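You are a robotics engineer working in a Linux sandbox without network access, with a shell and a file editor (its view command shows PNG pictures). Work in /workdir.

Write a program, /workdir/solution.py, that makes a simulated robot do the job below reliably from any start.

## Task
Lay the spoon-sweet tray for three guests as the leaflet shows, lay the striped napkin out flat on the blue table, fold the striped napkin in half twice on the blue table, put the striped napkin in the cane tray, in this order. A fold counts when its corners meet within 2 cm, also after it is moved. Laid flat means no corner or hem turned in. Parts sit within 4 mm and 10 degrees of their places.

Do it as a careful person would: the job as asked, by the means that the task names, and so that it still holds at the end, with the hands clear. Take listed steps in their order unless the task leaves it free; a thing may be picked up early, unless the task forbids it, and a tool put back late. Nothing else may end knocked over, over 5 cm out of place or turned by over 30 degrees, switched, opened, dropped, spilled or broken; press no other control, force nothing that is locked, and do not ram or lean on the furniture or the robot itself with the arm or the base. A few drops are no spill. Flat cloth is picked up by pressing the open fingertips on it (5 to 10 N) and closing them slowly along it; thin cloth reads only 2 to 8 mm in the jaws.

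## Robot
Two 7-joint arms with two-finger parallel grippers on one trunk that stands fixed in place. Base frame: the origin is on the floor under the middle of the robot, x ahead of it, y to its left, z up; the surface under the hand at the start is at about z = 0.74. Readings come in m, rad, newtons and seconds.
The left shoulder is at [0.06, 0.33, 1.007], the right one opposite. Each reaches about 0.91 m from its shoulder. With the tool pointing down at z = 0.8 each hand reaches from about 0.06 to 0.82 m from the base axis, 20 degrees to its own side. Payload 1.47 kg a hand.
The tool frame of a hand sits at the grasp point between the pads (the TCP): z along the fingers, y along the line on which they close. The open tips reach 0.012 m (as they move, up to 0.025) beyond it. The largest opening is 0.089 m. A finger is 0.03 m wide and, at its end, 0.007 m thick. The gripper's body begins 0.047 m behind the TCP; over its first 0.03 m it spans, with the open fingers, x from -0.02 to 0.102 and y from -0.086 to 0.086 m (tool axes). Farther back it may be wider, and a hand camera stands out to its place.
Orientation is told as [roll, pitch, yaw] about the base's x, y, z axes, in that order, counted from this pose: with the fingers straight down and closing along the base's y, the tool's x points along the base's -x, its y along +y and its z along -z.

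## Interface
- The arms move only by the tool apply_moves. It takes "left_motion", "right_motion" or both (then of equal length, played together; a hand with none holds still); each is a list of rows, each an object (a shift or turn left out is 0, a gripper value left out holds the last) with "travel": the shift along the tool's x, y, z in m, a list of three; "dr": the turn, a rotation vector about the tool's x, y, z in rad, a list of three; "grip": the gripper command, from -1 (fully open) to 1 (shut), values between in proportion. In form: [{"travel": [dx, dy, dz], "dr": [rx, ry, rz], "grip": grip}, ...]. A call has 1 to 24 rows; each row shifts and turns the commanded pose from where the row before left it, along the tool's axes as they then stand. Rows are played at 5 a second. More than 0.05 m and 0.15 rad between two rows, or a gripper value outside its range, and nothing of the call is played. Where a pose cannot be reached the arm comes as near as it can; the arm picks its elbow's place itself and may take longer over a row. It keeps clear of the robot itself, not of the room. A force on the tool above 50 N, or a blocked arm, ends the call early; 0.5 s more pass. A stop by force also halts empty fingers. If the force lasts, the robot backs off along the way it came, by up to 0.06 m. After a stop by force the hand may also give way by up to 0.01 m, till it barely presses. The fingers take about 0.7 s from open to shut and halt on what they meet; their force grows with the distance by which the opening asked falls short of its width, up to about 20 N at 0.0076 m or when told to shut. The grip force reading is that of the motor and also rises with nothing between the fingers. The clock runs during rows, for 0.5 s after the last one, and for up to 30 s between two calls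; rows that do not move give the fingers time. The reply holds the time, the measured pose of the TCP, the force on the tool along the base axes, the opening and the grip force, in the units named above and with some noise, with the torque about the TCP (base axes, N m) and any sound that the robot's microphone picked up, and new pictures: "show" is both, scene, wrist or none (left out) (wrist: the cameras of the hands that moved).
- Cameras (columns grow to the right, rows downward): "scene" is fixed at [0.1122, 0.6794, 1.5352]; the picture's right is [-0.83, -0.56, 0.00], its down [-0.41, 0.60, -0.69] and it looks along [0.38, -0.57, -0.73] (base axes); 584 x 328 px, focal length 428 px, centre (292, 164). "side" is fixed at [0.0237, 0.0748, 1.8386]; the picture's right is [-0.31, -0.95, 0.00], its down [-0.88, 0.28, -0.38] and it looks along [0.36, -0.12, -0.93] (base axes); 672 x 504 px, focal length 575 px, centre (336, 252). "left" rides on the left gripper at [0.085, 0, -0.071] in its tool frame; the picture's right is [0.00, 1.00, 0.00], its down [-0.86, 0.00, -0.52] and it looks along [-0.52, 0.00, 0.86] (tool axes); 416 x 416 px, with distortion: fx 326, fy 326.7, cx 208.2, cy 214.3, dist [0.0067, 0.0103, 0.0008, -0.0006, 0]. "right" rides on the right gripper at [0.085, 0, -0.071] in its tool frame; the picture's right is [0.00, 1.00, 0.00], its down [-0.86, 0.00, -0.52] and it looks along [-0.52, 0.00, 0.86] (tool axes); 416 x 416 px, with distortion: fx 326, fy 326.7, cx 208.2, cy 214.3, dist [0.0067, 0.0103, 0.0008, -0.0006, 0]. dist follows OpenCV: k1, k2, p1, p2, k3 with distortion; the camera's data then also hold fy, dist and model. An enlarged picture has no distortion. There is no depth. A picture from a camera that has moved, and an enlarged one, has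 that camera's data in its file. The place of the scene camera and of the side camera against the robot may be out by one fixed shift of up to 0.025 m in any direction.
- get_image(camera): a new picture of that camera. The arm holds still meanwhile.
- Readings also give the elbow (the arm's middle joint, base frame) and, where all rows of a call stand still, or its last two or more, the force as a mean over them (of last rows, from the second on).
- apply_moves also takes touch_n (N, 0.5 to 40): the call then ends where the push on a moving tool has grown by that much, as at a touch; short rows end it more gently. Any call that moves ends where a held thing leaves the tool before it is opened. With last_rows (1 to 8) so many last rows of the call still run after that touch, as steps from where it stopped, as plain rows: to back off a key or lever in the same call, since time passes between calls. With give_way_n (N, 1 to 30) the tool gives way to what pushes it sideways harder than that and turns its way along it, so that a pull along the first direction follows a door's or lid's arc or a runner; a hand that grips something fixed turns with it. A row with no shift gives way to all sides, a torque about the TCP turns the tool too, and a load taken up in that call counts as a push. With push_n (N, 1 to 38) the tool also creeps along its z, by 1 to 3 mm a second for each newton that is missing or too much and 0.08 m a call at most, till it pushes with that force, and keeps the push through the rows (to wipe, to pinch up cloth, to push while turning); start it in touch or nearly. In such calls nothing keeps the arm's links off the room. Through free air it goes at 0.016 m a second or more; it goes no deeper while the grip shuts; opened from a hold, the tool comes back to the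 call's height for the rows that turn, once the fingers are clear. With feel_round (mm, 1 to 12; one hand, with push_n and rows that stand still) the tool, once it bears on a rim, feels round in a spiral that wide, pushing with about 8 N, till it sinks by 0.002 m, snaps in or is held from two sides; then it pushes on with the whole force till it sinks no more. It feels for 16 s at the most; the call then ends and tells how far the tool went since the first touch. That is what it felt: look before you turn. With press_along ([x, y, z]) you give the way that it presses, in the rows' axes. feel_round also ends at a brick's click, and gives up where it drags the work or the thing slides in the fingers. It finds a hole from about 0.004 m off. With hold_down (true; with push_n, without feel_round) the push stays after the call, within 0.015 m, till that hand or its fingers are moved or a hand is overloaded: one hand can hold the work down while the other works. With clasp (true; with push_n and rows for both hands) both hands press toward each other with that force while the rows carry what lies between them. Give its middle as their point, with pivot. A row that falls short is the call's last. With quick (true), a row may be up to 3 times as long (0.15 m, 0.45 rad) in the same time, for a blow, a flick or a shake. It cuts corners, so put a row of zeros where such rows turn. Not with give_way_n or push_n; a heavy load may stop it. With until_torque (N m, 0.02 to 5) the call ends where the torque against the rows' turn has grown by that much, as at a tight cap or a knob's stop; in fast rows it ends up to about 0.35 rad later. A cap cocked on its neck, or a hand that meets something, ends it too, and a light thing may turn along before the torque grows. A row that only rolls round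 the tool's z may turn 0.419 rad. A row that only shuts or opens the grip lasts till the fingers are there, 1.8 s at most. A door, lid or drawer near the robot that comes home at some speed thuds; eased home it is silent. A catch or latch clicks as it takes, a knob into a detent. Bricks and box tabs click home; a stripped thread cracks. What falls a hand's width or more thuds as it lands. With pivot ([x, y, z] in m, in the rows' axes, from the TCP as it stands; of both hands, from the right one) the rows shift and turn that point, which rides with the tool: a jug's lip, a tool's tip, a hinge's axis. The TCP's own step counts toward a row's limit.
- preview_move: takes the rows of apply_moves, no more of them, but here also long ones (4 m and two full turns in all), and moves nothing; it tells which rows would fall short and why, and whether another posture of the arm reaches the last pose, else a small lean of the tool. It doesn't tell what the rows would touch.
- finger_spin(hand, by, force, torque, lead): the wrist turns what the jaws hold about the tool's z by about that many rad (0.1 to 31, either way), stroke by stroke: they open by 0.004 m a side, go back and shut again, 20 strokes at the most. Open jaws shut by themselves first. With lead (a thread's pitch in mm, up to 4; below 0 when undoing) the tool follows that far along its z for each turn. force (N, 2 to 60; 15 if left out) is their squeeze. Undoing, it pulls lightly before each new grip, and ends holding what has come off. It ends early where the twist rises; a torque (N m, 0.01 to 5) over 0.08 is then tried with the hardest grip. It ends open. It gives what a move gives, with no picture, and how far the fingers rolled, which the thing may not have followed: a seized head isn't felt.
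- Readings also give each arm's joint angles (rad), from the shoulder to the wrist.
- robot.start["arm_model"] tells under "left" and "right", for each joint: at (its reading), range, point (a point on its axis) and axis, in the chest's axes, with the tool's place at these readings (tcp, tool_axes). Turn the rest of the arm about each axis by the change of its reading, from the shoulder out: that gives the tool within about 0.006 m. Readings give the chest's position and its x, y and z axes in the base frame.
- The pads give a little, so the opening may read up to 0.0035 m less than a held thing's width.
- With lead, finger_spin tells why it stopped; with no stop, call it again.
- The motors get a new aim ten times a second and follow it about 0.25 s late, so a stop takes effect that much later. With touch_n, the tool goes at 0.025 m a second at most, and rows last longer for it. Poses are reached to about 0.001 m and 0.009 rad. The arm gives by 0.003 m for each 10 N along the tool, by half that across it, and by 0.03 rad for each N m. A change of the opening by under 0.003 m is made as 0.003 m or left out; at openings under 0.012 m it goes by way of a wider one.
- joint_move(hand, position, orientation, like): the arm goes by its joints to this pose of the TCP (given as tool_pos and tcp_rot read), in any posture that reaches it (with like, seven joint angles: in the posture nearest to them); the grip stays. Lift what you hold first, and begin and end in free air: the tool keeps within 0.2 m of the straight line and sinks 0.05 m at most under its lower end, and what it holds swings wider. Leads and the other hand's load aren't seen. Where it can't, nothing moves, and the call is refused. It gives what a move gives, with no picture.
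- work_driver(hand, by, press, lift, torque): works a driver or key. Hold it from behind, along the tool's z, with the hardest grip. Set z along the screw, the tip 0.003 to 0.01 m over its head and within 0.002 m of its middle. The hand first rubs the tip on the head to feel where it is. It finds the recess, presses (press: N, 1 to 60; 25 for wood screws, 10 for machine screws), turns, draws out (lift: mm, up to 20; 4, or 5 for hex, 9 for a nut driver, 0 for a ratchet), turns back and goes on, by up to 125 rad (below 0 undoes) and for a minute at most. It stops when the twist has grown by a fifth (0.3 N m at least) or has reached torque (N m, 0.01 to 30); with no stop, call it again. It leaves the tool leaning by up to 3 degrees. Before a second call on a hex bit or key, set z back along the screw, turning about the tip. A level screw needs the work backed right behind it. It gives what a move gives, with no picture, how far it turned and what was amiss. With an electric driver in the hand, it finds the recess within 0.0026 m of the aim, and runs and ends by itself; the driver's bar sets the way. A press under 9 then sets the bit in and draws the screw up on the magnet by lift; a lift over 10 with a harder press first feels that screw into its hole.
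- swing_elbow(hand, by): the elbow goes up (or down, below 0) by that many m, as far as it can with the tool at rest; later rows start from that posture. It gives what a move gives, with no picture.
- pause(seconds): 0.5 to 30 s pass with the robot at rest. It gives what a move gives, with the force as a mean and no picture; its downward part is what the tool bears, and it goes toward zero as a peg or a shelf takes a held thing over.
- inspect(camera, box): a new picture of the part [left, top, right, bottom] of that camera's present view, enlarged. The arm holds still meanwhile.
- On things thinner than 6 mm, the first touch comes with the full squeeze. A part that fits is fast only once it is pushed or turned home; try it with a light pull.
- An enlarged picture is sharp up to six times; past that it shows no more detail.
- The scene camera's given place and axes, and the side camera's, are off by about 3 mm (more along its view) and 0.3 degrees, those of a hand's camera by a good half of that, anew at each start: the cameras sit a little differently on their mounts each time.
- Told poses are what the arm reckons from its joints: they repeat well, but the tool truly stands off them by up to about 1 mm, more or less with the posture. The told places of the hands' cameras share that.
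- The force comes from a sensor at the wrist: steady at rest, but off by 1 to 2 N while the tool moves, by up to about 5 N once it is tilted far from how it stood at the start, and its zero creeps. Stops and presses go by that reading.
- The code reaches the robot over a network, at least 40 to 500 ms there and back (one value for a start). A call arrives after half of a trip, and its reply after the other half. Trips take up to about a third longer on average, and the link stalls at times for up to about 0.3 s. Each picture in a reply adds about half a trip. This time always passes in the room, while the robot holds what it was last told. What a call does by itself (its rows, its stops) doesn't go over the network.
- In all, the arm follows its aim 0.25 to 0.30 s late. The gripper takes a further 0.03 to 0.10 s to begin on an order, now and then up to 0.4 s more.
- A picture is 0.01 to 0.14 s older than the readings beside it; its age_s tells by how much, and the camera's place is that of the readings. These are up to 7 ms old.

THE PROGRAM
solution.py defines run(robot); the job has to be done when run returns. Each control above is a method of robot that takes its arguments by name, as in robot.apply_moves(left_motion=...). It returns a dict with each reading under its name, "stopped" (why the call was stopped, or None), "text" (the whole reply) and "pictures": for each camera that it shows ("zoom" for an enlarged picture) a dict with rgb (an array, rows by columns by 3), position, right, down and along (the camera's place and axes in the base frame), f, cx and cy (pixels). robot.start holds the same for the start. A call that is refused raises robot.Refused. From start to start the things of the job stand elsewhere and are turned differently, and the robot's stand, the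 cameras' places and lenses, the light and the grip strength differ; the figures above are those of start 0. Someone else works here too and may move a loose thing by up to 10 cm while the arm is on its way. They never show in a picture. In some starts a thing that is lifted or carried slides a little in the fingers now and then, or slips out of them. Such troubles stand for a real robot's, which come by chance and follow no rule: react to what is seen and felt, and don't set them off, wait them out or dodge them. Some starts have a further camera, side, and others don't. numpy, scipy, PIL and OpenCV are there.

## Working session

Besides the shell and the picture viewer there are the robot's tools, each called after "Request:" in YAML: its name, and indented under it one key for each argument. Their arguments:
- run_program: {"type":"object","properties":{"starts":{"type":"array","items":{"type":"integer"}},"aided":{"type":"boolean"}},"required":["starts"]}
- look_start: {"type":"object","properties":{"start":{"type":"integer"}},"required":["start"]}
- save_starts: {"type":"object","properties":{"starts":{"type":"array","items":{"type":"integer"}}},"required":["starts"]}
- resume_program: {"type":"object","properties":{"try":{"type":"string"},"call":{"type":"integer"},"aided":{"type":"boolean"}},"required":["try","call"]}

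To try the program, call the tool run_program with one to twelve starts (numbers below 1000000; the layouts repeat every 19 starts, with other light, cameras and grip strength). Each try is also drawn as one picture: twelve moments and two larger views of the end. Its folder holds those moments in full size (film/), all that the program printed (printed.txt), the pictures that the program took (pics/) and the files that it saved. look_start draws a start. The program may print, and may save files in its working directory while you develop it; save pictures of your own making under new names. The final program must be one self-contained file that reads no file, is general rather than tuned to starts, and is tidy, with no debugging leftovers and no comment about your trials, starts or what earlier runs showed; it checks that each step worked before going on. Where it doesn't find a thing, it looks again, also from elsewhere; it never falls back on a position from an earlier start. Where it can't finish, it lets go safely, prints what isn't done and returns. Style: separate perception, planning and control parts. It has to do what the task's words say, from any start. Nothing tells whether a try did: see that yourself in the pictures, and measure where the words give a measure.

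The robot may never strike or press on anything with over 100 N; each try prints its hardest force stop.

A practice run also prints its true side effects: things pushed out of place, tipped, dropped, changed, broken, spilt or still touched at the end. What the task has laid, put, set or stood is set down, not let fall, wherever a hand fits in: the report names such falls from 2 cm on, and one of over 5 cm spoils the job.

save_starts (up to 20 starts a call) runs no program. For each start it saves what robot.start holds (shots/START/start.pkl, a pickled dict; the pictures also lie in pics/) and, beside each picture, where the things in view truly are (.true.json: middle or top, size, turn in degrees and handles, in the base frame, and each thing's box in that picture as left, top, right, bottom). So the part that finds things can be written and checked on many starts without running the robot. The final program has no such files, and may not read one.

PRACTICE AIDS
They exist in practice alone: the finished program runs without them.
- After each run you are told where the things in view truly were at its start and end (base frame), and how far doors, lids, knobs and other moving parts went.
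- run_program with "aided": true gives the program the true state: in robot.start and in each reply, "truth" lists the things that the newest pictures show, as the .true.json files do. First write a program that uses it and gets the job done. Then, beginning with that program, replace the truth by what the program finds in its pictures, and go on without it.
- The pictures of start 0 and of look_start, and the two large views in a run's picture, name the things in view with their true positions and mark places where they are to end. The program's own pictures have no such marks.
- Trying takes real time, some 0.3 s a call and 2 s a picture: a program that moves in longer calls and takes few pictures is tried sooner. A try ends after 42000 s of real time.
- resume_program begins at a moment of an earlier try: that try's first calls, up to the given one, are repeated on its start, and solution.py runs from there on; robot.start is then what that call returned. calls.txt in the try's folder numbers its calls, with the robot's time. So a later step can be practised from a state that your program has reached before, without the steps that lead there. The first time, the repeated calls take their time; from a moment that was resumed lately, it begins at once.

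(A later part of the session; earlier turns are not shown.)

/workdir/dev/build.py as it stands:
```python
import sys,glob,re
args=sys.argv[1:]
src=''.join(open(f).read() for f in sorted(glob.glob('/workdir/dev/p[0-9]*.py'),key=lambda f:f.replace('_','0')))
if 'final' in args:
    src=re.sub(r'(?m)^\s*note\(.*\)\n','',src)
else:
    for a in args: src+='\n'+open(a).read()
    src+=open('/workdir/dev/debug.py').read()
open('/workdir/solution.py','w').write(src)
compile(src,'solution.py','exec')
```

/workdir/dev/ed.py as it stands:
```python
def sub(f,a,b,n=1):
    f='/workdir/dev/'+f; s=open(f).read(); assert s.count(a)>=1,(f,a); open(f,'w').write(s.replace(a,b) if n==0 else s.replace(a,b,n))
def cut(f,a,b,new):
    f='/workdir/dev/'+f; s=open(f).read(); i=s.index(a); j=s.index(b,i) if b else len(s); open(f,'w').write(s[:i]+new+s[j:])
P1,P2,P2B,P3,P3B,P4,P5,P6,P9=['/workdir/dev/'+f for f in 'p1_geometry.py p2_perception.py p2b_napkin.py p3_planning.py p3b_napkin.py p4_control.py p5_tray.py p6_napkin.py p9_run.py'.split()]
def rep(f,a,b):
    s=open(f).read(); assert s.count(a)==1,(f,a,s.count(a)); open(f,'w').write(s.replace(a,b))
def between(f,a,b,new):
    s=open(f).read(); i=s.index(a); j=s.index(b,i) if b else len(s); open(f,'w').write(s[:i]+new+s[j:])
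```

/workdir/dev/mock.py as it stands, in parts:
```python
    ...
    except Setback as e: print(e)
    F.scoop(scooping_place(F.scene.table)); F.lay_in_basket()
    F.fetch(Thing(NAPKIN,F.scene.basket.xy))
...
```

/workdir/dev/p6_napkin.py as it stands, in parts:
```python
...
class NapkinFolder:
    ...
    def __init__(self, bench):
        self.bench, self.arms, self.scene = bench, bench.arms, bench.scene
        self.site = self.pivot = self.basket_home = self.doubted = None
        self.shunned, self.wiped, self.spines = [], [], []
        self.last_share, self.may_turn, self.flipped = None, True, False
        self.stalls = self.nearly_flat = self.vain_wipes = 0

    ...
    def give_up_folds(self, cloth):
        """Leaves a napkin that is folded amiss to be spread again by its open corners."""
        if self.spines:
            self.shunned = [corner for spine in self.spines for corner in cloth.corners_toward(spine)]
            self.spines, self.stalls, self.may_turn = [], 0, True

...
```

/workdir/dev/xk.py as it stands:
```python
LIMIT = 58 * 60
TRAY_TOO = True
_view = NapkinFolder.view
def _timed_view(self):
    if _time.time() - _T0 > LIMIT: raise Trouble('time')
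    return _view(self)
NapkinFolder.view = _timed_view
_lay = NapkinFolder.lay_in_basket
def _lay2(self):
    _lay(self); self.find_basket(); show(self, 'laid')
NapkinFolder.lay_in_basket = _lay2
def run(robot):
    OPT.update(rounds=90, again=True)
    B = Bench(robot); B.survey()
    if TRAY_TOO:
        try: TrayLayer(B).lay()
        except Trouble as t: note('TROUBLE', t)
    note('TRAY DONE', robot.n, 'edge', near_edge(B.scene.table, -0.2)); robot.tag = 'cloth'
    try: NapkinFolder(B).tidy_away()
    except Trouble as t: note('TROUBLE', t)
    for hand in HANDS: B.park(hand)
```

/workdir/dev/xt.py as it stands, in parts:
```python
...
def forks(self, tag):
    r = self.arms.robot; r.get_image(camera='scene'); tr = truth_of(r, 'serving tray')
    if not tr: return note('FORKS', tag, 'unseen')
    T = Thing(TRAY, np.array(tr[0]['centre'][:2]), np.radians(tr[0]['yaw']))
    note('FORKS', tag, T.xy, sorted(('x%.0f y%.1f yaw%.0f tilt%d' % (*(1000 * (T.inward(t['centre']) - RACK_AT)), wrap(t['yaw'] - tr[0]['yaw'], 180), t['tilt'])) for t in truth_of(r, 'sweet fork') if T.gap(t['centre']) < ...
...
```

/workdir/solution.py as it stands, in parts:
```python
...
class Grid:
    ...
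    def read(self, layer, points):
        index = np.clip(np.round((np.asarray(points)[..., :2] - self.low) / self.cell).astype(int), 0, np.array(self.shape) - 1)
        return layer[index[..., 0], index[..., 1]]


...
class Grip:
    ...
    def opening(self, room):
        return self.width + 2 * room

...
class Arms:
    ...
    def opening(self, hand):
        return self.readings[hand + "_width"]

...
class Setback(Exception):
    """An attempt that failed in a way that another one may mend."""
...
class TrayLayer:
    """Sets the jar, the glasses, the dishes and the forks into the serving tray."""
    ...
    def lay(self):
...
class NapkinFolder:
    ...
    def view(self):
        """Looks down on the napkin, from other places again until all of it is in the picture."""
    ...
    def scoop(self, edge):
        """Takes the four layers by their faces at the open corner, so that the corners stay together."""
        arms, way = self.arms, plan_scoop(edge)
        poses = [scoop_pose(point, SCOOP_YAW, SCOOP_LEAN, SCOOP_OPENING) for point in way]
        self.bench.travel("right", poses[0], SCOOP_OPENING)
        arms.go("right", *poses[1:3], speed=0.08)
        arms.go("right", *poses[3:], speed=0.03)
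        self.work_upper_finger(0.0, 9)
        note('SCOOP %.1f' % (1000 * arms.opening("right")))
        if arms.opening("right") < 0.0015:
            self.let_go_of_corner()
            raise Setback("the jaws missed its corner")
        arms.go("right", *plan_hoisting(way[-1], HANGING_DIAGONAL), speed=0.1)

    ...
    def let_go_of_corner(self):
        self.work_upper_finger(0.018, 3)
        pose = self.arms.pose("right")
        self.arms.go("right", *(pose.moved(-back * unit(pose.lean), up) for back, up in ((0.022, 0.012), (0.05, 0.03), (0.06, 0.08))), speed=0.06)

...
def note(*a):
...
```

```bash
cd /workdir/runs; for d in 066*; do echo $d $(grep -B3 'TRAY DONE' $d/log.txt | grep -o -m1 '#[0-9]* t[0-9/]*') $(grep -o '#[0-9]* t[0-9/]*' $d/log.txt | tail -1); done; for d in 062* 060* 063*; do echo $d $(grep -o -m1 '#[0-9]* t[0-9/]*' $d/log.txt)  $(grep -o '#[0-9]* t[0-9/]*' $d/log.txt | tail -1); done; cat ../dev/xt.py
```

```text
066_start292 #297 t445/522 #706 t1448/3504
066_start293 #300 t538/605 #728 t1678/3529
066_start294 #507 t775/903 #907 t1818/3553
066_start295 #359 t533/633 #814 t1659/3560
066_start296 #416 t659/750 #798 t1608/3512
066_start297 #524 t774/909 #930 t1806/3540
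066_start298 #303 t504/585 #676 t1453/3603
066_start299 #907 t1464/1625 #1216 t2247/3558
066_start300 #355 t576/666 #758 t1614/3624
066_start301 #406 t680/774 #765 t1622/3504
066_start302 #504 t812/902 #881 t1773/3566
066_start309 #391 t656/762 #752 t1629/3577
062_start221 #1 t388/1 #82 t582/398
060_start221 #1 t388/1 #47 t492/321
063_start264 #1 t1/1 #476 t1358/2616
063_start266 #1 t1/1 #440 t1125/2614
063_start267 #1 t1/1 #502 t1226/2598
063_start268 #1 t1/1 #520 t1345/2558
063_start269 #1 t1/1 #504 t1256/2616
063_start270 #1 t1/1 #448 t1258/2584
063_start271 #1 t1/1 #539 t1291/2604
063_start272 #1 t2/1 #489 t1351/2572
063_start275 #1 t1/1 #512 t1241/2549
063_start276 #1 t1/1 #558 t1509/2548
063_start278 #1 t1/1 #513 t1309/2700
063_start279 #1 t1/1 #537 t1288/2566
# tray testbed: topples the jar and one glass on purpose, twists forks in the jaws, logs the rocking
TOPPLE, TWIST = {}, [0.0, -0.26, 0.0]
_rng = np.random.default_rng(); _count = {}
def truth_of(robot, name): return [t for t in robot.truth or [] if t['name'] == name and 'centre' in t]
_put = TrayLayer.put
def _put2(self, hold, goal):
    k = hold.part.kind.name; _count[k] = _count.get(k, 0) + 1
    if TOPPLE.get(k) == _count[k]:
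        arms, hand = self.arms, hold.plan.hand
        arms.go(hand, arms.pose(hand).moved(up=0.045), speed=0.08)
        spot = bare_spot(hold.part.xy, 0.075, self.scene)
        poses = [Pose(lifted(spot, 0.095), y, s * 0.75 * heading(y)) for y in _rng.uniform(0, 6.3, 12) for s in (-1, 1)]
        p = next((p for p in poses if room_alone(hand, p) > 0.01 and clearance([p], hand_points(0.07), self.scene.solids())[0] > 0.01), poses[0])
        self.bench.travel(hand, p.at_height(0.13), load=hold.outline); arms.go(hand, p.at_height(0.078))
        arms.set_opening([hand], 0.08, rows=3); arms.go(hand, arms.pose(hand).moved(up=0.1)); note('TOPPLED', k)
    return _put(self, hold, goal)
TrayLayer.put = _put2
_gp = grasp_pose
_pick = TrayLayer.pick
def _pick2(self, mark, part, goal):
    global grasp_pose
    def twisted(thing, yaw, tilt):
        import sys
        if thing.kind is FORK and sys._getframe(1).f_code.co_name == 'pick': yaw += TWIST[len(self.scene.forks_in_rack)]
        return _gp(thing, yaw, tilt)
    grasp_pose = twisted
    try: return _pick(self, mark, part, goal)
    finally: grasp_pose = _gp
TrayLayer.pick = _pick2
def forks(self, tag):
    r = self.arms.robot; r.get_image(camera='scene'); tr = truth_of(r, 'serving tray')
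    if not tr: return note('FORKS', tag, 'unseen')
    T = Thing(TRAY, np.array(tr[0]['centre'][:2]), np.radians(tr[0]['yaw']))
    note('FORKS', tag, T.xy, sorted(('x%.0f y%.1f yaw%.0f tilt%d' % (*(1000 * (T.inward(t['centre']) - RACK_AT)), wrap(t['yaw'] - tr[0]['yaw'], 180), t['tilt'])) for t in truth_of(r, 'sweet fork') if T.gap(t['centre']) < 0 and t['centre'][2] < 0.815))
_rf = TrayLayer.rock_fork
def _rock(self, slot): _rf(self, slot); forks(self, 'done')
TrayLayer.rock_fork = _rock
def run(robot):
    B = Bench(robot); B.survey(); T = TrayLayer(B)
    try: T.lay(); note('TRAY DONE', robot.n)
    except Trouble as t: note('TROUBLE', t)
    B.stand_down(); forks(T, 'end')
```

```bash
cd /workdir/dev; cat > e4.py <<'E'
from ed import *
rep(P6,'''        if arms.opening("right") < 0.0015:
            self.let_go_of_corner()
''','''        if not self.refolds:
            self.refolds += 1
            self.let_go_of_corner()
            self.give_up_folds(self.view())
            raise Setback("its corners do not meet")
        if arms.opening("right") < 0.0015:
            self.let_go_of_corner()
''')
rep(P6,'self.stalls = self.nearly_flat = self.vain_wipes = 0','self.stalls = self.nearly_flat = self.vain_wipes = self.refolds = 0')
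E
python3 e4.py; sed -i 's/^LIMIT = .*/LIMIT = 72 * 60/' xk.py; sed -i 's/^TOPPLE, TWIST = .*/TOPPLE, TWIST = {}, [0.0, -0.26, 0.0]/' xt.py; python3 - <<'E'
s=open('/workdir/dev/xk.py').read()
s=s.replace("""        try: TrayLayer(B).lay()
        except Trouble as t: note('TROUBLE', t)
""","""        T = TrayLayer(B)
        try: T.lay()
        except Trouble as t: note('TROUBLE', t)
        forks(T, 'end')
""")
open('/workdir/dev/xk.py','w').write(s)
E
sed -i 's/    F.scoop(scooping_place/    F.refolds=1; F.scoop(scooping_place/' mock.py; OMP_NUM_THREADS=1 python3 mock.py 2>&1 | tail -1; python3 build.py xl.py xt.py xk.py; python3 -m pyflakes ../solution.py 2>/dev/null | head
```

```text
ok
```

Request:
run_program:
  starts: [303,304,305,306,307,308,310,313,314,315,317,318]
  aided: true

```text
start 303: the program ran to its end; ended at 2219 s after 1156 calls; force stops 0; side effects: none; picture: runs/067_start303/film.png
truly, at the start (base frame, m): serving tray middle [0.61, 0.044, 0.761], turned -83.0 degrees; guest glass middle [0.68, 0.445, 0.778], turned -64.0 degrees; sweet dish middle [0.379, 0.39, 0.756], turned -71.0 degrees; sweet fork middle [0.32, 0.073, 0.8], turned -84.0 degrees; guest glass middle [0.56, 0.486, 0.778], turned 107.0 degrees; sweet dish middle [0.408, 0.141, 0.756], turned -152.0 degrees; sweet fork middle [0.323, 0.049, 0.8], turned -84.0 degrees; guest glass middle [0.659, 0.363, 0.778], turned 64.0 degrees; sweet dish middle [0.45, 0.236, 0.756], turned -89.0 degrees; sweet fork middle [0.33, 0.026, 0.8], turned -84.0 degrees; fig sweet jar middle [0.553, 0.373, 0.774], turned 169.0 degrees; striped napkin middle [0.572, -0.213, 0.755], its own corners [[0.482, -0.139, 0.743], [0.51, -0.182, 0.741], [0.656,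 -0.252, 0.741], [0.622, -0.133, 0.741]], 30% lying open; blue table top [0.655, -0.05, 0.74], turned 90.0 degrees; cane tray top [0.582, -0.518, 0.745], turned 118.0 degrees; fork block middle [0.325, 0.049, 0.757], turned -84.0 degrees; cane tray middle [0.582, -0.518, 0.751], turned -62.0 degrees
truly, at the end (base frame, m): serving tray middle [0.61, 0.044, 0.761], turned -83.0 degrees; guest glass middle [0.642, 0.088, 0.786], turned -126.0 degrees; sweet dish middle [0.563, 0.146, 0.764], turned -123.0 degrees; sweet fork middle [0.585, -0.034, 0.808], turned 97.0 degrees; guest glass middle [0.633, 0.153, 0.786], turned 39.0 degrees; sweet dish middle [0.578, 0.016, 0.764], turned -166.0 degrees; sweet fork middle [0.59, -0.082, 0.808], turned 97.0 degrees; guest glass middle [0.647, 0.025, 0.786], turned 20.0 degrees; sweet dish middle [0.571, 0.082, 0.764], turned -118.0 degrees; sweet fork middle [0.588, -0.058, 0.808], turned -83.0 degrees; fig sweet jar middle [0.655, -0.049, 0.782], turned 76.0 degrees; striped napkin middle [0.494, -0.321, 0.744], its own corners [[0.312, -0.278, 0.743], [0.455, -0.449, 0.749], [0.671, -0.376, 0.743], [0.534, -0.181, 0.741]], 83% lying open; blue table top [0.655, -0.05, 0.74], turned 90.0 degrees; cane tray top [0.582, -0.516, 0.745], turned 118.0 degrees

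start 304: the program ran to its end; ended at 2076 s after 932 calls; force stops 0; side effects: none; picture: runs/067_start304/film.png
truly, at the start (base frame, m): serving tray middle [0.536, 0.117, 0.761], turned -98.0 degrees; guest glass middle [0.41, 0.405, 0.778], turned 129.0 degrees; sweet dish middle [0.271, 0.227, 0.756], turned 111.0 degrees; sweet fork middle [0.344, 0.09, 0.8], turned -78.0 degrees; guest glass middle [0.54, 0.428, 0.778], turned 31.0 degrees; sweet dish middle [0.361, 0.3, 0.756], turned -75.0 degrees; sweet fork middle [0.349, 0.066, 0.8], turned -78.0 degrees; guest glass middle [0.496, 0.326, 0.778], turned 56.0 degrees; sweet dish middle [0.449, -0.097, 0.756], turned -111.0 degrees; sweet fork middle [0.359, 0.044, 0.8], turned -78.0 degrees; fig sweet jar middle [0.374, 0.199, 0.774], turned 131.0 degrees; striped napkin middle [0.468, -0.205, 0.755], its own corners [[0.357, -0.154, 0.741], [0.399, -0.19, 0.741], [0.548, -0.212, 0.741], [0.526, -0.111, 0.742]], 32% lying open; blue table top [0.605, -0.05, 0.74], turned 90.0 degrees; cane tray top [0.466, -0.45, 0.745], turned 128.0 degrees; fork block middle [0.352, 0.067, 0.757], turned -78.0 degrees; cane tray middle [0.466, -0.45, 0.751], turned -52.0 degrees
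truly, at the end (base frame, m): serving tray middle [0.536, 0.117, 0.761], turned -98.0 degrees; guest glass middle [0.586, 0.215, 0.786], turned 50.0 degrees; sweet dish middle [0.517, 0.225, 0.764], turned -3.0 degrees; sweet fork middle [0.492, 0.046, 0.808], turned 82.0 degrees; guest glass middle [0.578, 0.15, 0.786], turned -47.0 degrees; sweet dish middle [0.508, 0.159, 0.764], turned -128.0 degrees; sweet fork middle [0.486, 0.0, 0.808], turned -98.0 degrees; guest glass middle [0.568, 0.086, 0.786], turned 4.0 degrees; sweet dish middle [0.5, 0.096, 0.764], turned -119.0 degrees; sweet fork middle [0.489, 0.023, 0.808], turned -98.0 degrees; fig sweet jar middle [0.557, 0.012, 0.782], turned 123.0 degrees; striped napkin middle [0.401, -0.196, 0.744], its own corners [[0.36, -0.115, 0.751], [0.355, -0.126, 0.741], [0.323, -0.136, 0.741], [0.354, -0.12, 0.741]], 28% lying open; blue table top [0.605, -0.05, 0.74], turned 90.0 degrees; cane tray top [0.467, -0.45, 0.745], turned 128.0 degrees; cane tray middle [0.467, -0.45, 0.751], turned -52.0 degrees

start 305: the program ran to its end; ended at 2342 s after 1107 calls; force stops 0; side effects: none; picture: runs/067_start305/film.png
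truly, at the start (base frame, m): serving tray middle [0.639, 0.168, 0.761], turned -98.0 degrees; guest glass middle [0.553, 0.379, 0.778], turned 1.0 degrees; sweet dish middle [0.465, 0.142, 0.756], turned -66.0 degrees; sweet fork middle [0.371, 0.147, 0.8], turned -94.0 degrees; guest glass middle [0.655, 0.409, 0.778], turned 173.0 degrees; sweet dish middle [0.732, 0.514, 0.756], turned -83.0 degrees; sweet fork middle [0.369, 0.124, 0.8], turned -94.0 degrees; guest glass middle [0.408, 0.441, 0.778], turned 123.0 degrees; sweet dish middle [0.44, 0.342, 0.756], turned 71.0 degrees; sweet fork middle [0.373, 0.099, 0.8], turned -94.0 degrees; fig sweet jar middle [0.42, -0.049, 0.774], turned -66.0 degrees; striped napkin middle [0.553, -0.135, 0.755], its own corners [[0.462, -0.07, 0.741], [0.481, -0.1, 0.741], [0.651, -0.175, 0.741], [0.624, -0.059, 0.741]], 31% lying open; blue table top [0.705, 0.05, 0.74], turned 90.0 degrees; cane tray top [0.606, -0.383, 0.745], turned 85.0 degrees; fork block middle [0.372, 0.123, 0.757], turned -94.0 degrees; cane tray middle [0.606, -0.383, 0.751], turned -95.0 degrees
truly, at the end (base frame, m): serving tray middle [0.627, 0.174, 0.761], turned -103.0 degrees; guest glass middle [0.657, 0.142, 0.786], turned -55.0 degrees; sweet dish middle [0.589, 0.157, 0.764], turned -104.0 degrees; sweet fork middle [0.574, 0.084, 0.808], turned 77.0 degrees; guest glass middle [0.671, 0.205, 0.786], turned 98.0 degrees; sweet dish middle [0.617, 0.285, 0.764], turned -66.0 degrees; sweet fork middle [0.561, 0.063, 0.808], turned -103.0 degrees; guest glass middle [0.685, 0.269, 0.786], turned 153.0 degrees; sweet dish middle [0.603, 0.22, 0.764], turned 10.0 degrees; sweet fork middle [0.572, 0.11, 0.808], turned -103.0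 degrees; fig sweet jar middle [0.641, 0.067, 0.782], turned -49.0 degrees; striped napkin middle [0.454, -0.214, 0.751], its own corners [[0.335, -0.242, 0.741], [0.516, -0.213, 0.741], [0.567, -0.248, 0.741], [0.326, -0.225, 0.74]], 27% lying open; blue table top [0.705, 0.05, 0.74], turned 90.0 degrees; cane tray top [0.607, -0.384, 0.745], turned 85.0 degrees

start 306: the program ran to its end; ended at 1971 s after 880 calls; force stops 0; side effects: none; picture: runs/067_start306/film.png
truly, at the start (base frame, m): serving tray middle [0.552, 0.145, 0.761], turned -79.0 degrees; guest glass middle [0.343, 0.307, 0.778], turned -174.0 degrees; sweet dish middle [0.425, 0.537, 0.756], turned 131.0 degrees; sweet fork middle [0.377, 0.152, 0.8], turned -87.0 degrees; guest glass middle [0.507, 0.425, 0.778], turned -89.0 degrees; sweet dish middle [0.394, -0.044, 0.756], turned 73.0 degrees; sweet fork middle [0.378, 0.128, 0.8], turned -87.0 degrees; guest glass middle [0.56, 0.351, 0.778], turned -61.0 degrees; sweet dish middle [0.36, 0.407, 0.756], turned 65.0 degrees; sweet fork middle [0.385, 0.105, 0.8], turned -87.0 degrees; fig sweet jar middle [0.669, 0.389, 0.774], turned -111.0 degrees; striped napkin middle [0.59, -0.136, 0.754], its own corners [[0.525, -0.038, 0.741], [0.532, -0.092, 0.741], [0.675, -0.21, 0.741], [0.687, -0.086, 0.742]], 31% lying open; blue table top [0.655, 0.05, 0.74], turned 90.0 degrees; cane tray top [0.504, -0.424, 0.745], turned 107.0 degrees; fork block middle [0.381, 0.128, 0.757], turned -87.0 degrees; leaflet middle [0.832, 0.269, 0.873], turned -86.0 degrees
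truly, at the end (base frame, m): serving tray middle [0.552, 0.145, 0.761], turned -79.0 degrees; guest glass middle [0.581, 0.191, 0.786], turned 142.0 degrees; sweet dish middle [0.5, 0.24, 0.764], turned 63.0 degrees; sweet fork middle [0.533, 0.065, 0.808], turned 101.0 degrees; guest glass middle [0.569, 0.255, 0.786], turned -149.0 degrees; sweet dish middle [0.523, 0.113, 0.764], turned 84.0 degrees; sweet fork middle [0.542, 0.018, 0.808], turned -79.0 degrees; guest glass middle [0.593, 0.127, 0.786], turned -96.0 degrees; sweet dish middle [0.512, 0.177, 0.764], turned 10.0 degrees; sweet fork middle [0.537, 0.041, 0.808], turned -79.0 degrees; fig sweet jar middle [0.607, 0.052, 0.782], turned -141.0 degrees; striped napkin middle [0.464, -0.207, 0.743], its own corners [[0.603, -0.305, 0.751], [0.373, -0.362, 0.741], [0.302, -0.109, 0.741], [0.559, -0.044, 0.741]], 89% lying open; blue table top [0.655, 0.05, 0.74], turned 90.0 degrees; cane tray top [0.505, -0.424, 0.745], turned 108.0 degrees

start 307: the program ran to its end; ended at 2502 s after 1264 calls; force stops 1, the hardest at 56 N; side effects: none; picture: runs/067_start307/film.png
truly, at the start (base frame, m): serving tray middle [0.547, 0.307, 0.761], turned 179.0 degrees; guest glass middle [0.61, 0.614, 0.778], turned 96.0 degrees; sweet dish middle [0.35, 0.435, 0.756], turned -75.0 degrees; sweet fork middle [0.354, 0.165, 0.8], turned -88.0 degrees; guest glass middle [0.473, 0.483, 0.778], turned -132.0 degrees; sweet dish middle [0.442, 0.066, 0.756], turned 164.0 degrees; sweet fork middle [0.355, 0.141, 0.8], turned -88.0 degrees; guest glass middle [0.467, 0.592, 0.778], turned 16.0 degrees; sweet dish middle [0.344, 0.267, 0.756], turned 86.0 degrees; sweet fork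 middle [0.362, 0.117, 0.8], turned -88.0 degrees; fig sweet jar middle [0.541, 0.13, 0.774], turned 20.0 degrees; striped napkin middle [0.555, -0.143, 0.757], its own corners [[0.453, -0.093, 0.741], [0.492, -0.126, 0.74], [0.652, -0.17, 0.741], [0.611, -0.056, 0.744]], 31% lying open; blue table top [0.655, 0.05, 0.74], turned 90.0 degrees; cane tray top [0.518, -0.403, 0.745], turned 58.0 degrees; fork block middle [0.358, 0.141, 0.757], turned -88.0 degrees
truly, at the end (base frame, m): serving tray middle [0.547, 0.31, 0.761], turned 178.0 degrees; guest glass middle [0.651, 0.272, 0.786], turned 66.0 degrees; sweet dish middle [0.588, 0.344, 0.764], turned -57.0 degrees; guest glass middle [0.522, 0.274, 0.786], turned -148.0 degrees; sweet dish middle [0.288, 0.007, 0.756], turned 86.0 degrees; guest glass middle [0.586, 0.273, 0.786], turned -26.0 degrees; sweet dish middle [0.524, 0.346, 0.764], turned 141.0 degrees; sweet fork middle [0.358, 0.117, 0.8], turned -88.0 degrees; fig sweet jar middle [0.446, 0.277, 0.782], turned 34.0 degrees; striped napkin middle [0.329, -0.518, 0.744], its own corners [[0.244, -0.549, 0.737], [0.247, -0.545, 0.735], [0.253, -0.564, 0.728], [0.258, -0.555, 0.765]], 27% lying open; blue table top [0.655, 0.05, 0.74], turned 90.0 degrees; cane tray top [0.52, -0.403, 0.745], turned 58.0 degrees

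start 308: the program ran to its end; ended at 2069 s after 934 calls; force stops 0; side effects: none; picture: runs/067_start308/film.png
truly, at the start (base frame, m): serving tray middle [0.659, 0.162, 0.761], turned -85.0 degrees; guest glass middle [0.589, 0.51, 0.778], turned -46.0 degrees; sweet dish middle [0.456, 0.215, 0.756], turned 45.0 degrees; sweet fork middle [0.368, 0.094, 0.8], turned -90.0 degrees; guest glass middle [0.738, 0.478, 0.778], turned 169.0 degrees; sweet dish middle [0.434, -0.114, 0.756], turned -166.0 degrees; sweet fork middle [0.368, 0.07, 0.8], turned -90.0 degrees; guest glass middle [0.579, 0.387, 0.778], turned 10.0 degrees; sweet dish middle [0.524, 0.105, 0.756], turned -177.0 degrees; sweet fork middle [0.374, 0.046, 0.8], turned -90.0 degrees; fig sweet jar middle [0.443, 0.466, 0.774], turned 85.0 degrees; striped napkin middle [0.571, -0.184, 0.756], its own corners [[0.468, -0.134, 0.742], [0.498, -0.181, 0.741], [0.658, -0.187, 0.741], [0.639, -0.099, 0.741]], 30% lying open; blue table top [0.705, 0.0, 0.74], turned 90.0 degrees; cane tray top [0.579, -0.453, 0.745], turned 126.0 degrees; fork block middle [0.371, 0.07, 0.757], turned -90.0 degrees
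truly, at the end (base frame, m): serving tray middle [0.659, 0.162, 0.761], turned -85.0 degrees; guest glass middle [0.686, 0.269, 0.786], turned -125.0 degrees; sweet dish middle [0.621, 0.197, 0.764], turned 15.0 degrees; sweet fork middle [0.635, 0.059, 0.808], turned 95.0 degrees; guest glass middle [0.691, 0.204, 0.786], turned 99.0 degrees; sweet dish middle [0.614, 0.262, 0.764], turned -161.0 degrees; sweet fork middle [0.637, 0.036, 0.808], turned -85.0 degrees; guest glass middle [0.698, 0.14, 0.786], turned -35.0 degrees; sweet dish middle [0.628, 0.132, 0.764], turned 163.0 degrees; sweet fork middle [0.632, 0.084, 0.808], turned -85.0 degrees; fig sweet jar middle [0.704, 0.064, 0.782], turned 110.0 degrees; striped napkin middle [0.48, -0.157, 0.742], its own corners [[0.616, -0.295, 0.741], [0.612, -0.021, 0.746], [0.346, -0.028, 0.741], [0.348, -0.288, 0.746]], 95% lying open; blue table top [0.705, 0.0, 0.74], turned 90.0 degrees; cane tray top [0.579, -0.454, 0.745], turned 126.0 degrees

start 310: the program ran to its end; ended at 2032 s after 1058 calls; force stops 0; side effects: none; picture: runs/067_start310/film.png
truly, at the start (base frame, m): serving tray middle [0.587, 0.133, 0.761], turned 97.0 degrees; guest glass middle [0.51, 0.386, 0.778], turned 24.0 degrees; sweet dish middle [0.587, 0.474, 0.756], turned -128.0 degrees; sweet fork middle [0.392, 0.166, 0.8], turned -74.0 degrees; guest glass middle [0.688, 0.409, 0.778], turned 110.0 degrees; sweet dish middle [0.481, 0.522, 0.756], turned 177.0 degrees; sweet fork middle [0.398, 0.143, 0.8], turned -74.0 degrees; guest glass middle [0.674, 0.534, 0.778], turned 107.0 degrees; sweet dish middle [0.405, 0.371, 0.756], turned 119.0 degrees; sweet fork middle [0.41, 0.121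, 0.8], turned -74.0 degrees; fig sweet jar middle [0.358, -0.063, 0.774], turned -71.0 degrees; striped napkin middle [0.524, -0.186, 0.754], its own corners [[0.444, -0.099, 0.741], [0.47, -0.148, 0.741], [0.616, -0.259, 0.741], [0.63, -0.158, 0.741]], 31% lying open; blue table top [0.705, 0.0, 0.74], turned 90.0 degrees; cane tray top [0.61, -0.466, 0.745], turned 111.0 degrees; fork block middle [0.401, 0.143, 0.757], turned -74.0 degrees
truly, at the end (base frame, m): serving tray middle [0.586, 0.133, 0.761], turned 98.0 degrees; guest glass middle [0.547, 0.153, 0.786], turned -19.0 degrees; sweet dish middle [0.625, 0.098, 0.764], turned 175.0 degrees; sweet fork middle [0.608, 0.26, 0.808], turned 98.0 degrees; guest glass middle [0.555, 0.088, 0.786], turned 58.0 degrees; sweet dish middle [0.633, 0.033, 0.764], turned 109.0 degrees; sweet fork middle [0.614, 0.212, 0.808], turned -82.0 degrees; guest glass middle [0.564, 0.024, 0.786], turned 35.0 degrees; sweet dish middle [0.617, 0.162, 0.764], turned 71.0 degrees; sweet fork middle [0.611, 0.236, 0.808], turned -82.0 degrees; fig sweet jar middle [0.538, 0.228, 0.782], turned -28.0 degrees; striped napkin middle [0.452, -0.182, 0.742], its own corners [[0.367, -0.22, 0.743], [0.372, -0.224, 0.742], [0.369, -0.227, 0.741], [0.371, -0.218, 0.741]], 27% lying open; blue table top [0.705, 0.0, 0.74], turned 90.0 degrees; cane tray top [0.611, -0.467, 0.745], turned 111.0 degrees

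start 313: the program ran to its end; ended at 2192 s after 968 calls; force stops 0; side effects: none; picture: runs/067_start313/film.png
truly, at the start (base frame, m): serving tray middle [0.475, 0.11, 0.761], turned 83.0 degrees; guest glass middle [0.462, 0.503, 0.778], turned -168.0 degrees; sweet dish middle [0.505, 0.406, 0.756], turned -30.0 degrees; sweet fork middle [0.335, 0.031, 0.8], turned -97.0 degrees; guest glass middle [0.293, 0.155, 0.778], turned 68.0 degrees; sweet dish middle [0.29, 0.471, 0.756], turned 27.0 degrees; sweet fork middle [0.333, 0.007, 0.8], turned -97.0 degrees; guest glass middle [0.613, 0.295, 0.778], turned -95.0 degrees; sweet dish middle [0.257, 0.045, 0.756], turned -92.0 degrees; sweet fork middle [0.335, -0.017, 0.8], turned -97.0 degrees; fig sweet jar middle [0.344, 0.361, 0.774], turned -122.0 degrees; striped napkin middle [0.466, -0.163, 0.755], its own corners [[0.364, -0.108, 0.741], [0.402, -0.15, 0.741], [0.569, -0.194, 0.741], [0.53, -0.083, 0.741]], 31% lying open; blue table top [0.555, 0.0, 0.74], turned 90.0 degrees; cane tray top [0.455, -0.472, 0.745], turned 126.0 degrees; fork block middle [0.335, 0.007, 0.757], turned -97.0 degrees; cane tray middle [0.455, -0.472, 0.751], turned -54.0 degrees
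truly, at the end (base frame, m): serving tray middle [0.475, 0.11, 0.761], turned 83.0 degrees; guest glass middle [0.428, 0.011, 0.786], turned 100.0 degrees; sweet dish middle [0.505, 0.068, 0.764], turned -97.0 degrees; sweet fork middle [0.525, 0.205, 0.808], turned 83.0 degrees; guest glass middle [0.442, 0.14, 0.786], turned 52.0 degrees; sweet dish middle [0.496, 0.004, 0.764], turned -60.0 degrees; sweet fork middle [0.522, 0.18, 0.808], turned -97.0 degrees; guest glass middle [0.436, 0.076, 0.786], turned -157.0 degrees; sweet dish middle [0.513, 0.131, 0.764], turned -75.0 degrees; sweet fork middle [0.527, 0.228, 0.808], turned -97.0 degrees; fig sweet jar middle [0.451, 0.215, 0.782], turned -144.0 degrees; striped napkin middle [0.398, -0.262, 0.747], its own corners [[0.51, -0.198, 0.749], [0.509, -0.196, 0.749], [0.269, -0.202, 0.751], [0.303, -0.196, 0.749]], 42% lying open; blue table top [0.555, 0.0, 0.74], turned 90.0 degrees; cane tray top [0.456, -0.477, 0.745], turned 126.0 degrees; cane tray middle [0.456, -0.477, 0.751], turned -54.0 degrees

start 314: the program ran to its end; ended at 2260 s after 1000 calls; force stops 0; side effects: none; picture: runs/067_start314/film.png
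truly, at the start (base frame, m): serving tray middle [0.49, 0.172, 0.761], turned 93.0 degrees; guest glass middle [0.345, 0.267, 0.778], turned -20.0 degrees; sweet dish middle [0.253, 0.487, 0.756], turned -87.0 degrees; sweet fork middle [0.326, 0.16, 0.8], turned -77.0 degrees; guest glass middle [0.366, 0.458, 0.778], turned -129.0 degrees; sweet dish middle [0.245, 0.258, 0.756], turned 72.0 degrees; sweet fork middle [0.332, 0.136, 0.8], turned -77.0 degrees; guest glass middle [0.669, 0.42, 0.778], turned 86.0 degrees; sweet dish middle [0.242, -0.049, 0.756], turned 64.0 degrees; sweet fork middle [0.342, 0.114, 0.8], turned -77.0 degrees; fig sweet jar middle [0.339, -0.063, 0.774], turned 80.0 degrees; striped napkin middle [0.462, -0.177, 0.755], its own corners [[0.355, -0.131, 0.741], [0.386, -0.174, 0.741], [0.557, -0.199, 0.741], [0.511, -0.081, 0.741]], 32% lying open; blue table top [0.555, 0.0, 0.74], turned 90.0 degrees; cane tray top [0.312, -0.42, 0.745], turned 85.0 degrees; fork block middle [0.334, 0.137, 0.757], turned -77.0 degrees; leaflet middle [0.756, 0.09, 0.873], turned -87.0 degrees
truly, at the end (base frame, m): serving tray middle [0.489, 0.172, 0.761], turned 93.0 degrees; guest glass middle [0.452, 0.195, 0.786], turned -46.0 degrees; sweet dish middle [0.53, 0.068, 0.764], turned -175.0 degrees; sweet fork middle [0.52, 0.297, 0.808], turned 93.0 degrees; guest glass middle [0.46, 0.065, 0.786], turned 159.0 degrees; sweet dish middle [0.521, 0.198, 0.764], turned 141.0 degrees; sweet fork middle [0.523, 0.248, 0.808], turned -87.0 degrees; guest glass middle [0.457, 0.13, 0.786], turned 15.0 degrees; sweet dish middle [0.525, 0.134, 0.764], turned 82.0 degrees; sweet fork middle [0.519, 0.272, 0.808], turned -87.0 degrees;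 fig sweet jar middle [0.447, 0.268, 0.782], turned 129.0 degrees; striped napkin middle [0.46, -0.211, 0.747], its own corners [[0.466, -0.228, 0.741], [0.341, -0.327, 0.753], [0.481, -0.22, 0.741], [0.577, -0.07, 0.741]], 63% lying open; blue table top [0.555, 0.0, 0.74], turned 90.0 degrees; cane tray top [0.312, -0.421, 0.745], turned 85.0 degrees; cane tray middle [0.312, -0.421, 0.751], turned -95.0 degrees

start 315: the program ran to its end; ended at 2274 s after 1096 calls; force stops 0; side effects: none; picture: runs/067_start315/film.png
truly, at the start (base frame, m): serving tray middle [0.482, 0.072, 0.761], turned 94.0 degrees; guest glass middle [0.336, 0.218, 0.778], turned 171.0 degrees; sweet dish middle [0.224, 0.32, 0.756], turned 101.0 degrees; sweet fork middle [0.287, -0.017, 0.8], turned -121.0 degrees; guest glass middle [0.441, 0.291, 0.778], turned -178.0 degrees; sweet dish middle [0.2, 0.152, 0.756], turned 153.0 degrees; sweet fork middle [0.275, -0.037, 0.8], turned -121.0 degrees; guest glass middle [0.612, 0.31, 0.778], turned 138.0 degrees; sweet dish middle [0.249, -0.154, 0.756], turned 73.0 degrees; sweet fork middle [0.267, -0.061, 0.8], turned -121.0 degrees; fig sweet jar middle [0.335, 0.07, 0.774], turned -103.0 degrees; striped napkin middle [0.431, -0.241, 0.755], its own corners [[0.339, -0.177, 0.741], [0.362, -0.22, 0.741], [0.525, -0.277, 0.741], [0.466, -0.127, 0.741]], 35% lying open; blue table top [0.555, -0.1, 0.74], turned 90.0 degrees; cane tray top [0.342, -0.549, 0.745], turned 101.0 degrees; fork block middle [0.277, -0.039, 0.757], turned -121.0 degrees; leaflet middle [0.734, 0.01, 0.873], turned -101.0 degrees
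truly, at the end (base frame, m): serving tray middle [0.491, 0.076, 0.761], turned 97.0 degrees; guest glass middle [0.453, 0.098, 0.786], turned 152.0 degrees; sweet dish middle [0.537, -0.022, 0.764], turned 157.0 degrees; sweet fork middle [0.519, 0.18, 0.808], turned 97.0 degrees; guest glass middle [0.46, 0.033, 0.786], turned 130.0 degrees; sweet dish middle [0.522, 0.105, 0.764], turned 139.0 degrees; sweet fork middle [0.522, 0.156, 0.808], turned -83.0 degrees; guest glass middle [0.467, -0.031, 0.786], turned 85.0 degrees; sweet dish middle [0.531, 0.041, 0.764], turned 100.0 degrees; sweet fork middle [0.516, 0.203, 0.808], turned -83.0 degrees; fig sweet jar middle [0.444, 0.171, 0.782], turned -71.0 degrees; striped napkin middle [0.374, -0.251, 0.745], its own corners [[0.352, -0.335, 0.741], [0.332, -0.322, 0.752], [0.314, -0.326, 0.743], [0.34, -0.333, 0.742]], 27% lying open; blue table top [0.555, -0.1, 0.74], turned 90.0 degrees; cane tray top [0.346, -0.553, 0.745], turned 101.0 degrees; cane tray middle [0.346, -0.553, 0.751], turned -79.0 degrees

start 317: the program ran to its end; ended at 2164 s after 893 calls; force stops 0; side effects: none; picture: runs/067_start317/film.png
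truly, at the start (base frame, m): serving tray middle [0.46, 0.054, 0.761], turned -85.0 degrees; guest glass middle [0.29, 0.212, 0.778], turned -11.0 degrees; sweet dish middle [0.356, 0.381, 0.756], turned 0.0 degrees; sweet fork middle [0.235, -0.066, 0.8], turned -67.0 degrees; guest glass middle [0.612, 0.421, 0.778], turned -18.0 degrees; sweet dish middle [0.515, 0.477, 0.756], turned 86.0 degrees; sweet fork middle [0.244, -0.088, 0.8], turned -67.0 degrees; guest glass middle [0.473, 0.35, 0.778], turned 53.0 degrees; sweet dish middle [0.299, 0.076, 0.756], turned 1.0 degrees; sweet fork middle [0.258, -0.109, 0.8], turned -67.0 degrees; fig sweet jar middle [0.387, 0.279, 0.774], turned -122.0 degrees; striped napkin middle [0.386, -0.23, 0.754], its own corners [[0.285, -0.172, 0.742], [0.305, -0.214, 0.741], [0.479, -0.256, 0.741], [0.47, -0.152, 0.741]], 31% lying open; blue table top [0.555, -0.05, 0.74], turned 90.0 degrees; cane tray top [0.404, -0.491, 0.745], turned 56.0 degrees; leaflet middle [0.751, 0.151, 0.873], turned -88.0 degrees; fork block middle [0.246, -0.087, 0.757], turned -67.0 degrees
truly, at the end (base frame, m): serving tray middle [0.46, 0.054, 0.761], turned -85.0 degrees; guest glass middle [0.497, 0.033, 0.786], turned -25.0 degrees; sweet dish middle [0.423, 0.091, 0.764], turned -55.0 degrees; sweet fork middle [0.429, -0.024, 0.808], turned -85.0 degrees; guest glass middle [0.487, 0.163, 0.786], turned -83.0 degrees; sweet dish middle [0.417, 0.157, 0.764], turned 21.0 degrees; sweet fork middle [0.437, -0.071, 0.808], turned -85.0 degrees; guest glass middle [0.492, 0.098, 0.786], turned -7.0 degrees; sweet dish middle [0.43, 0.027, 0.764], turned 1.0 degrees; sweet fork middle [0.435, -0.048, 0.808], turned -85.0 degrees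; fig sweet jar middle [0.505, -0.041, 0.782], turned -151.0 degrees; striped napkin middle [0.376, -0.299, 0.749], its own corners [[0.457, -0.218, 0.741], [0.397, -0.372, 0.748], [0.504, -0.317, 0.743], [0.3, -0.153, 0.741]], 42% lying open; blue table top [0.555, -0.05, 0.74], turned 90.0 degrees; cane tray top [0.401, -0.491, 0.745], turned 56.0 degrees; cane tray middle [0.401, -0.491, 0.751], turned -124.0 degrees

start 318: the program ran to its end; ended at 1938 s after 930 calls; force stops 0; side effects: none; picture: runs/067_start318/film.png
truly, at the start (base frame, m): serving tray middle [0.49, 0.22, 0.761], turned -82.0 degrees; guest glass middle [0.334, 0.264, 0.778], turned 159.0 degrees; sweet dish middle [0.371, 0.656, 0.756], turned -76.0 degrees; sweet fork middle [0.226, 0.169, 0.8], turned -67.0 degrees; guest glass middle [0.384, 0.421, 0.778], turned -19.0 degrees; sweet dish middle [0.293, 0.362, 0.756], turned 50.0 degrees; sweet fork middle [0.236, 0.147, 0.8], turned -67.0 degrees; guest glass middle [0.479, 0.512, 0.778], turned -142.0 degrees; sweet dish middle [0.255, 0.276, 0.756], turned -90.0 degrees; sweet fork middle [0.25, 0.127, 0.8], turned -67.0 degrees; fig sweet jar middle [0.352, 0.046, 0.774], turned 79.0 degrees; striped napkin middle [0.408, -0.04, 0.755], its own corners [[0.292, -0.006, 0.747], [0.336, -0.038, 0.741], [0.518, -0.048, 0.741], [0.461, 0.059, 0.741]], 33% lying open; blue table top [0.555, 0.1, 0.74], turned 90.0 degrees; cane tray top [0.317, -0.27, 0.745], turned 84.0 degrees; leaflet middle [0.757, 0.227, 0.873], turned -100.0 degrees; fork block middle [0.238, 0.148, 0.757], turned -67.0 degrees
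truly, at the end (base frame, m): serving tray middle [0.49, 0.22, 0.761], turned -82.0 degrees; guest glass middle [0.528, 0.199, 0.786], turned 138.0 degrees; sweet dish middle [0.44, 0.32, 0.764], turned -162.0 degrees; sweet fork middle [0.467, 0.141, 0.808], turned 98.0 degrees; guest glass middle [0.52, 0.264, 0.786], turned -88.0 degrees; sweet dish middle [0.449, 0.254, 0.764], turned -82.0 degrees; sweet fork middle [0.473, 0.093, 0.808], turned -82.0 degrees; guest glass middle [0.51, 0.329, 0.786], turned -115.0 degrees; sweet dish middle [0.458, 0.191, 0.764], turned 158.0 degrees; fig sweet jar middle [0.54, 0.125, 0.782], turned 102.0 degrees; striped napkin middle [0.492, -0.102, 0.749], its own corners [[0.517, -0.088, 0.742], [0.612, -0.084, 0.741], [0.487, -0.131, 0.741], [0.323, -0.159, 0.752]], 54% lying open; blue table top [0.555, 0.1, 0.74], turned 90.0 degrees; cane tray top [0.317, -0.272, 0.745], turned 84.0 degrees
```

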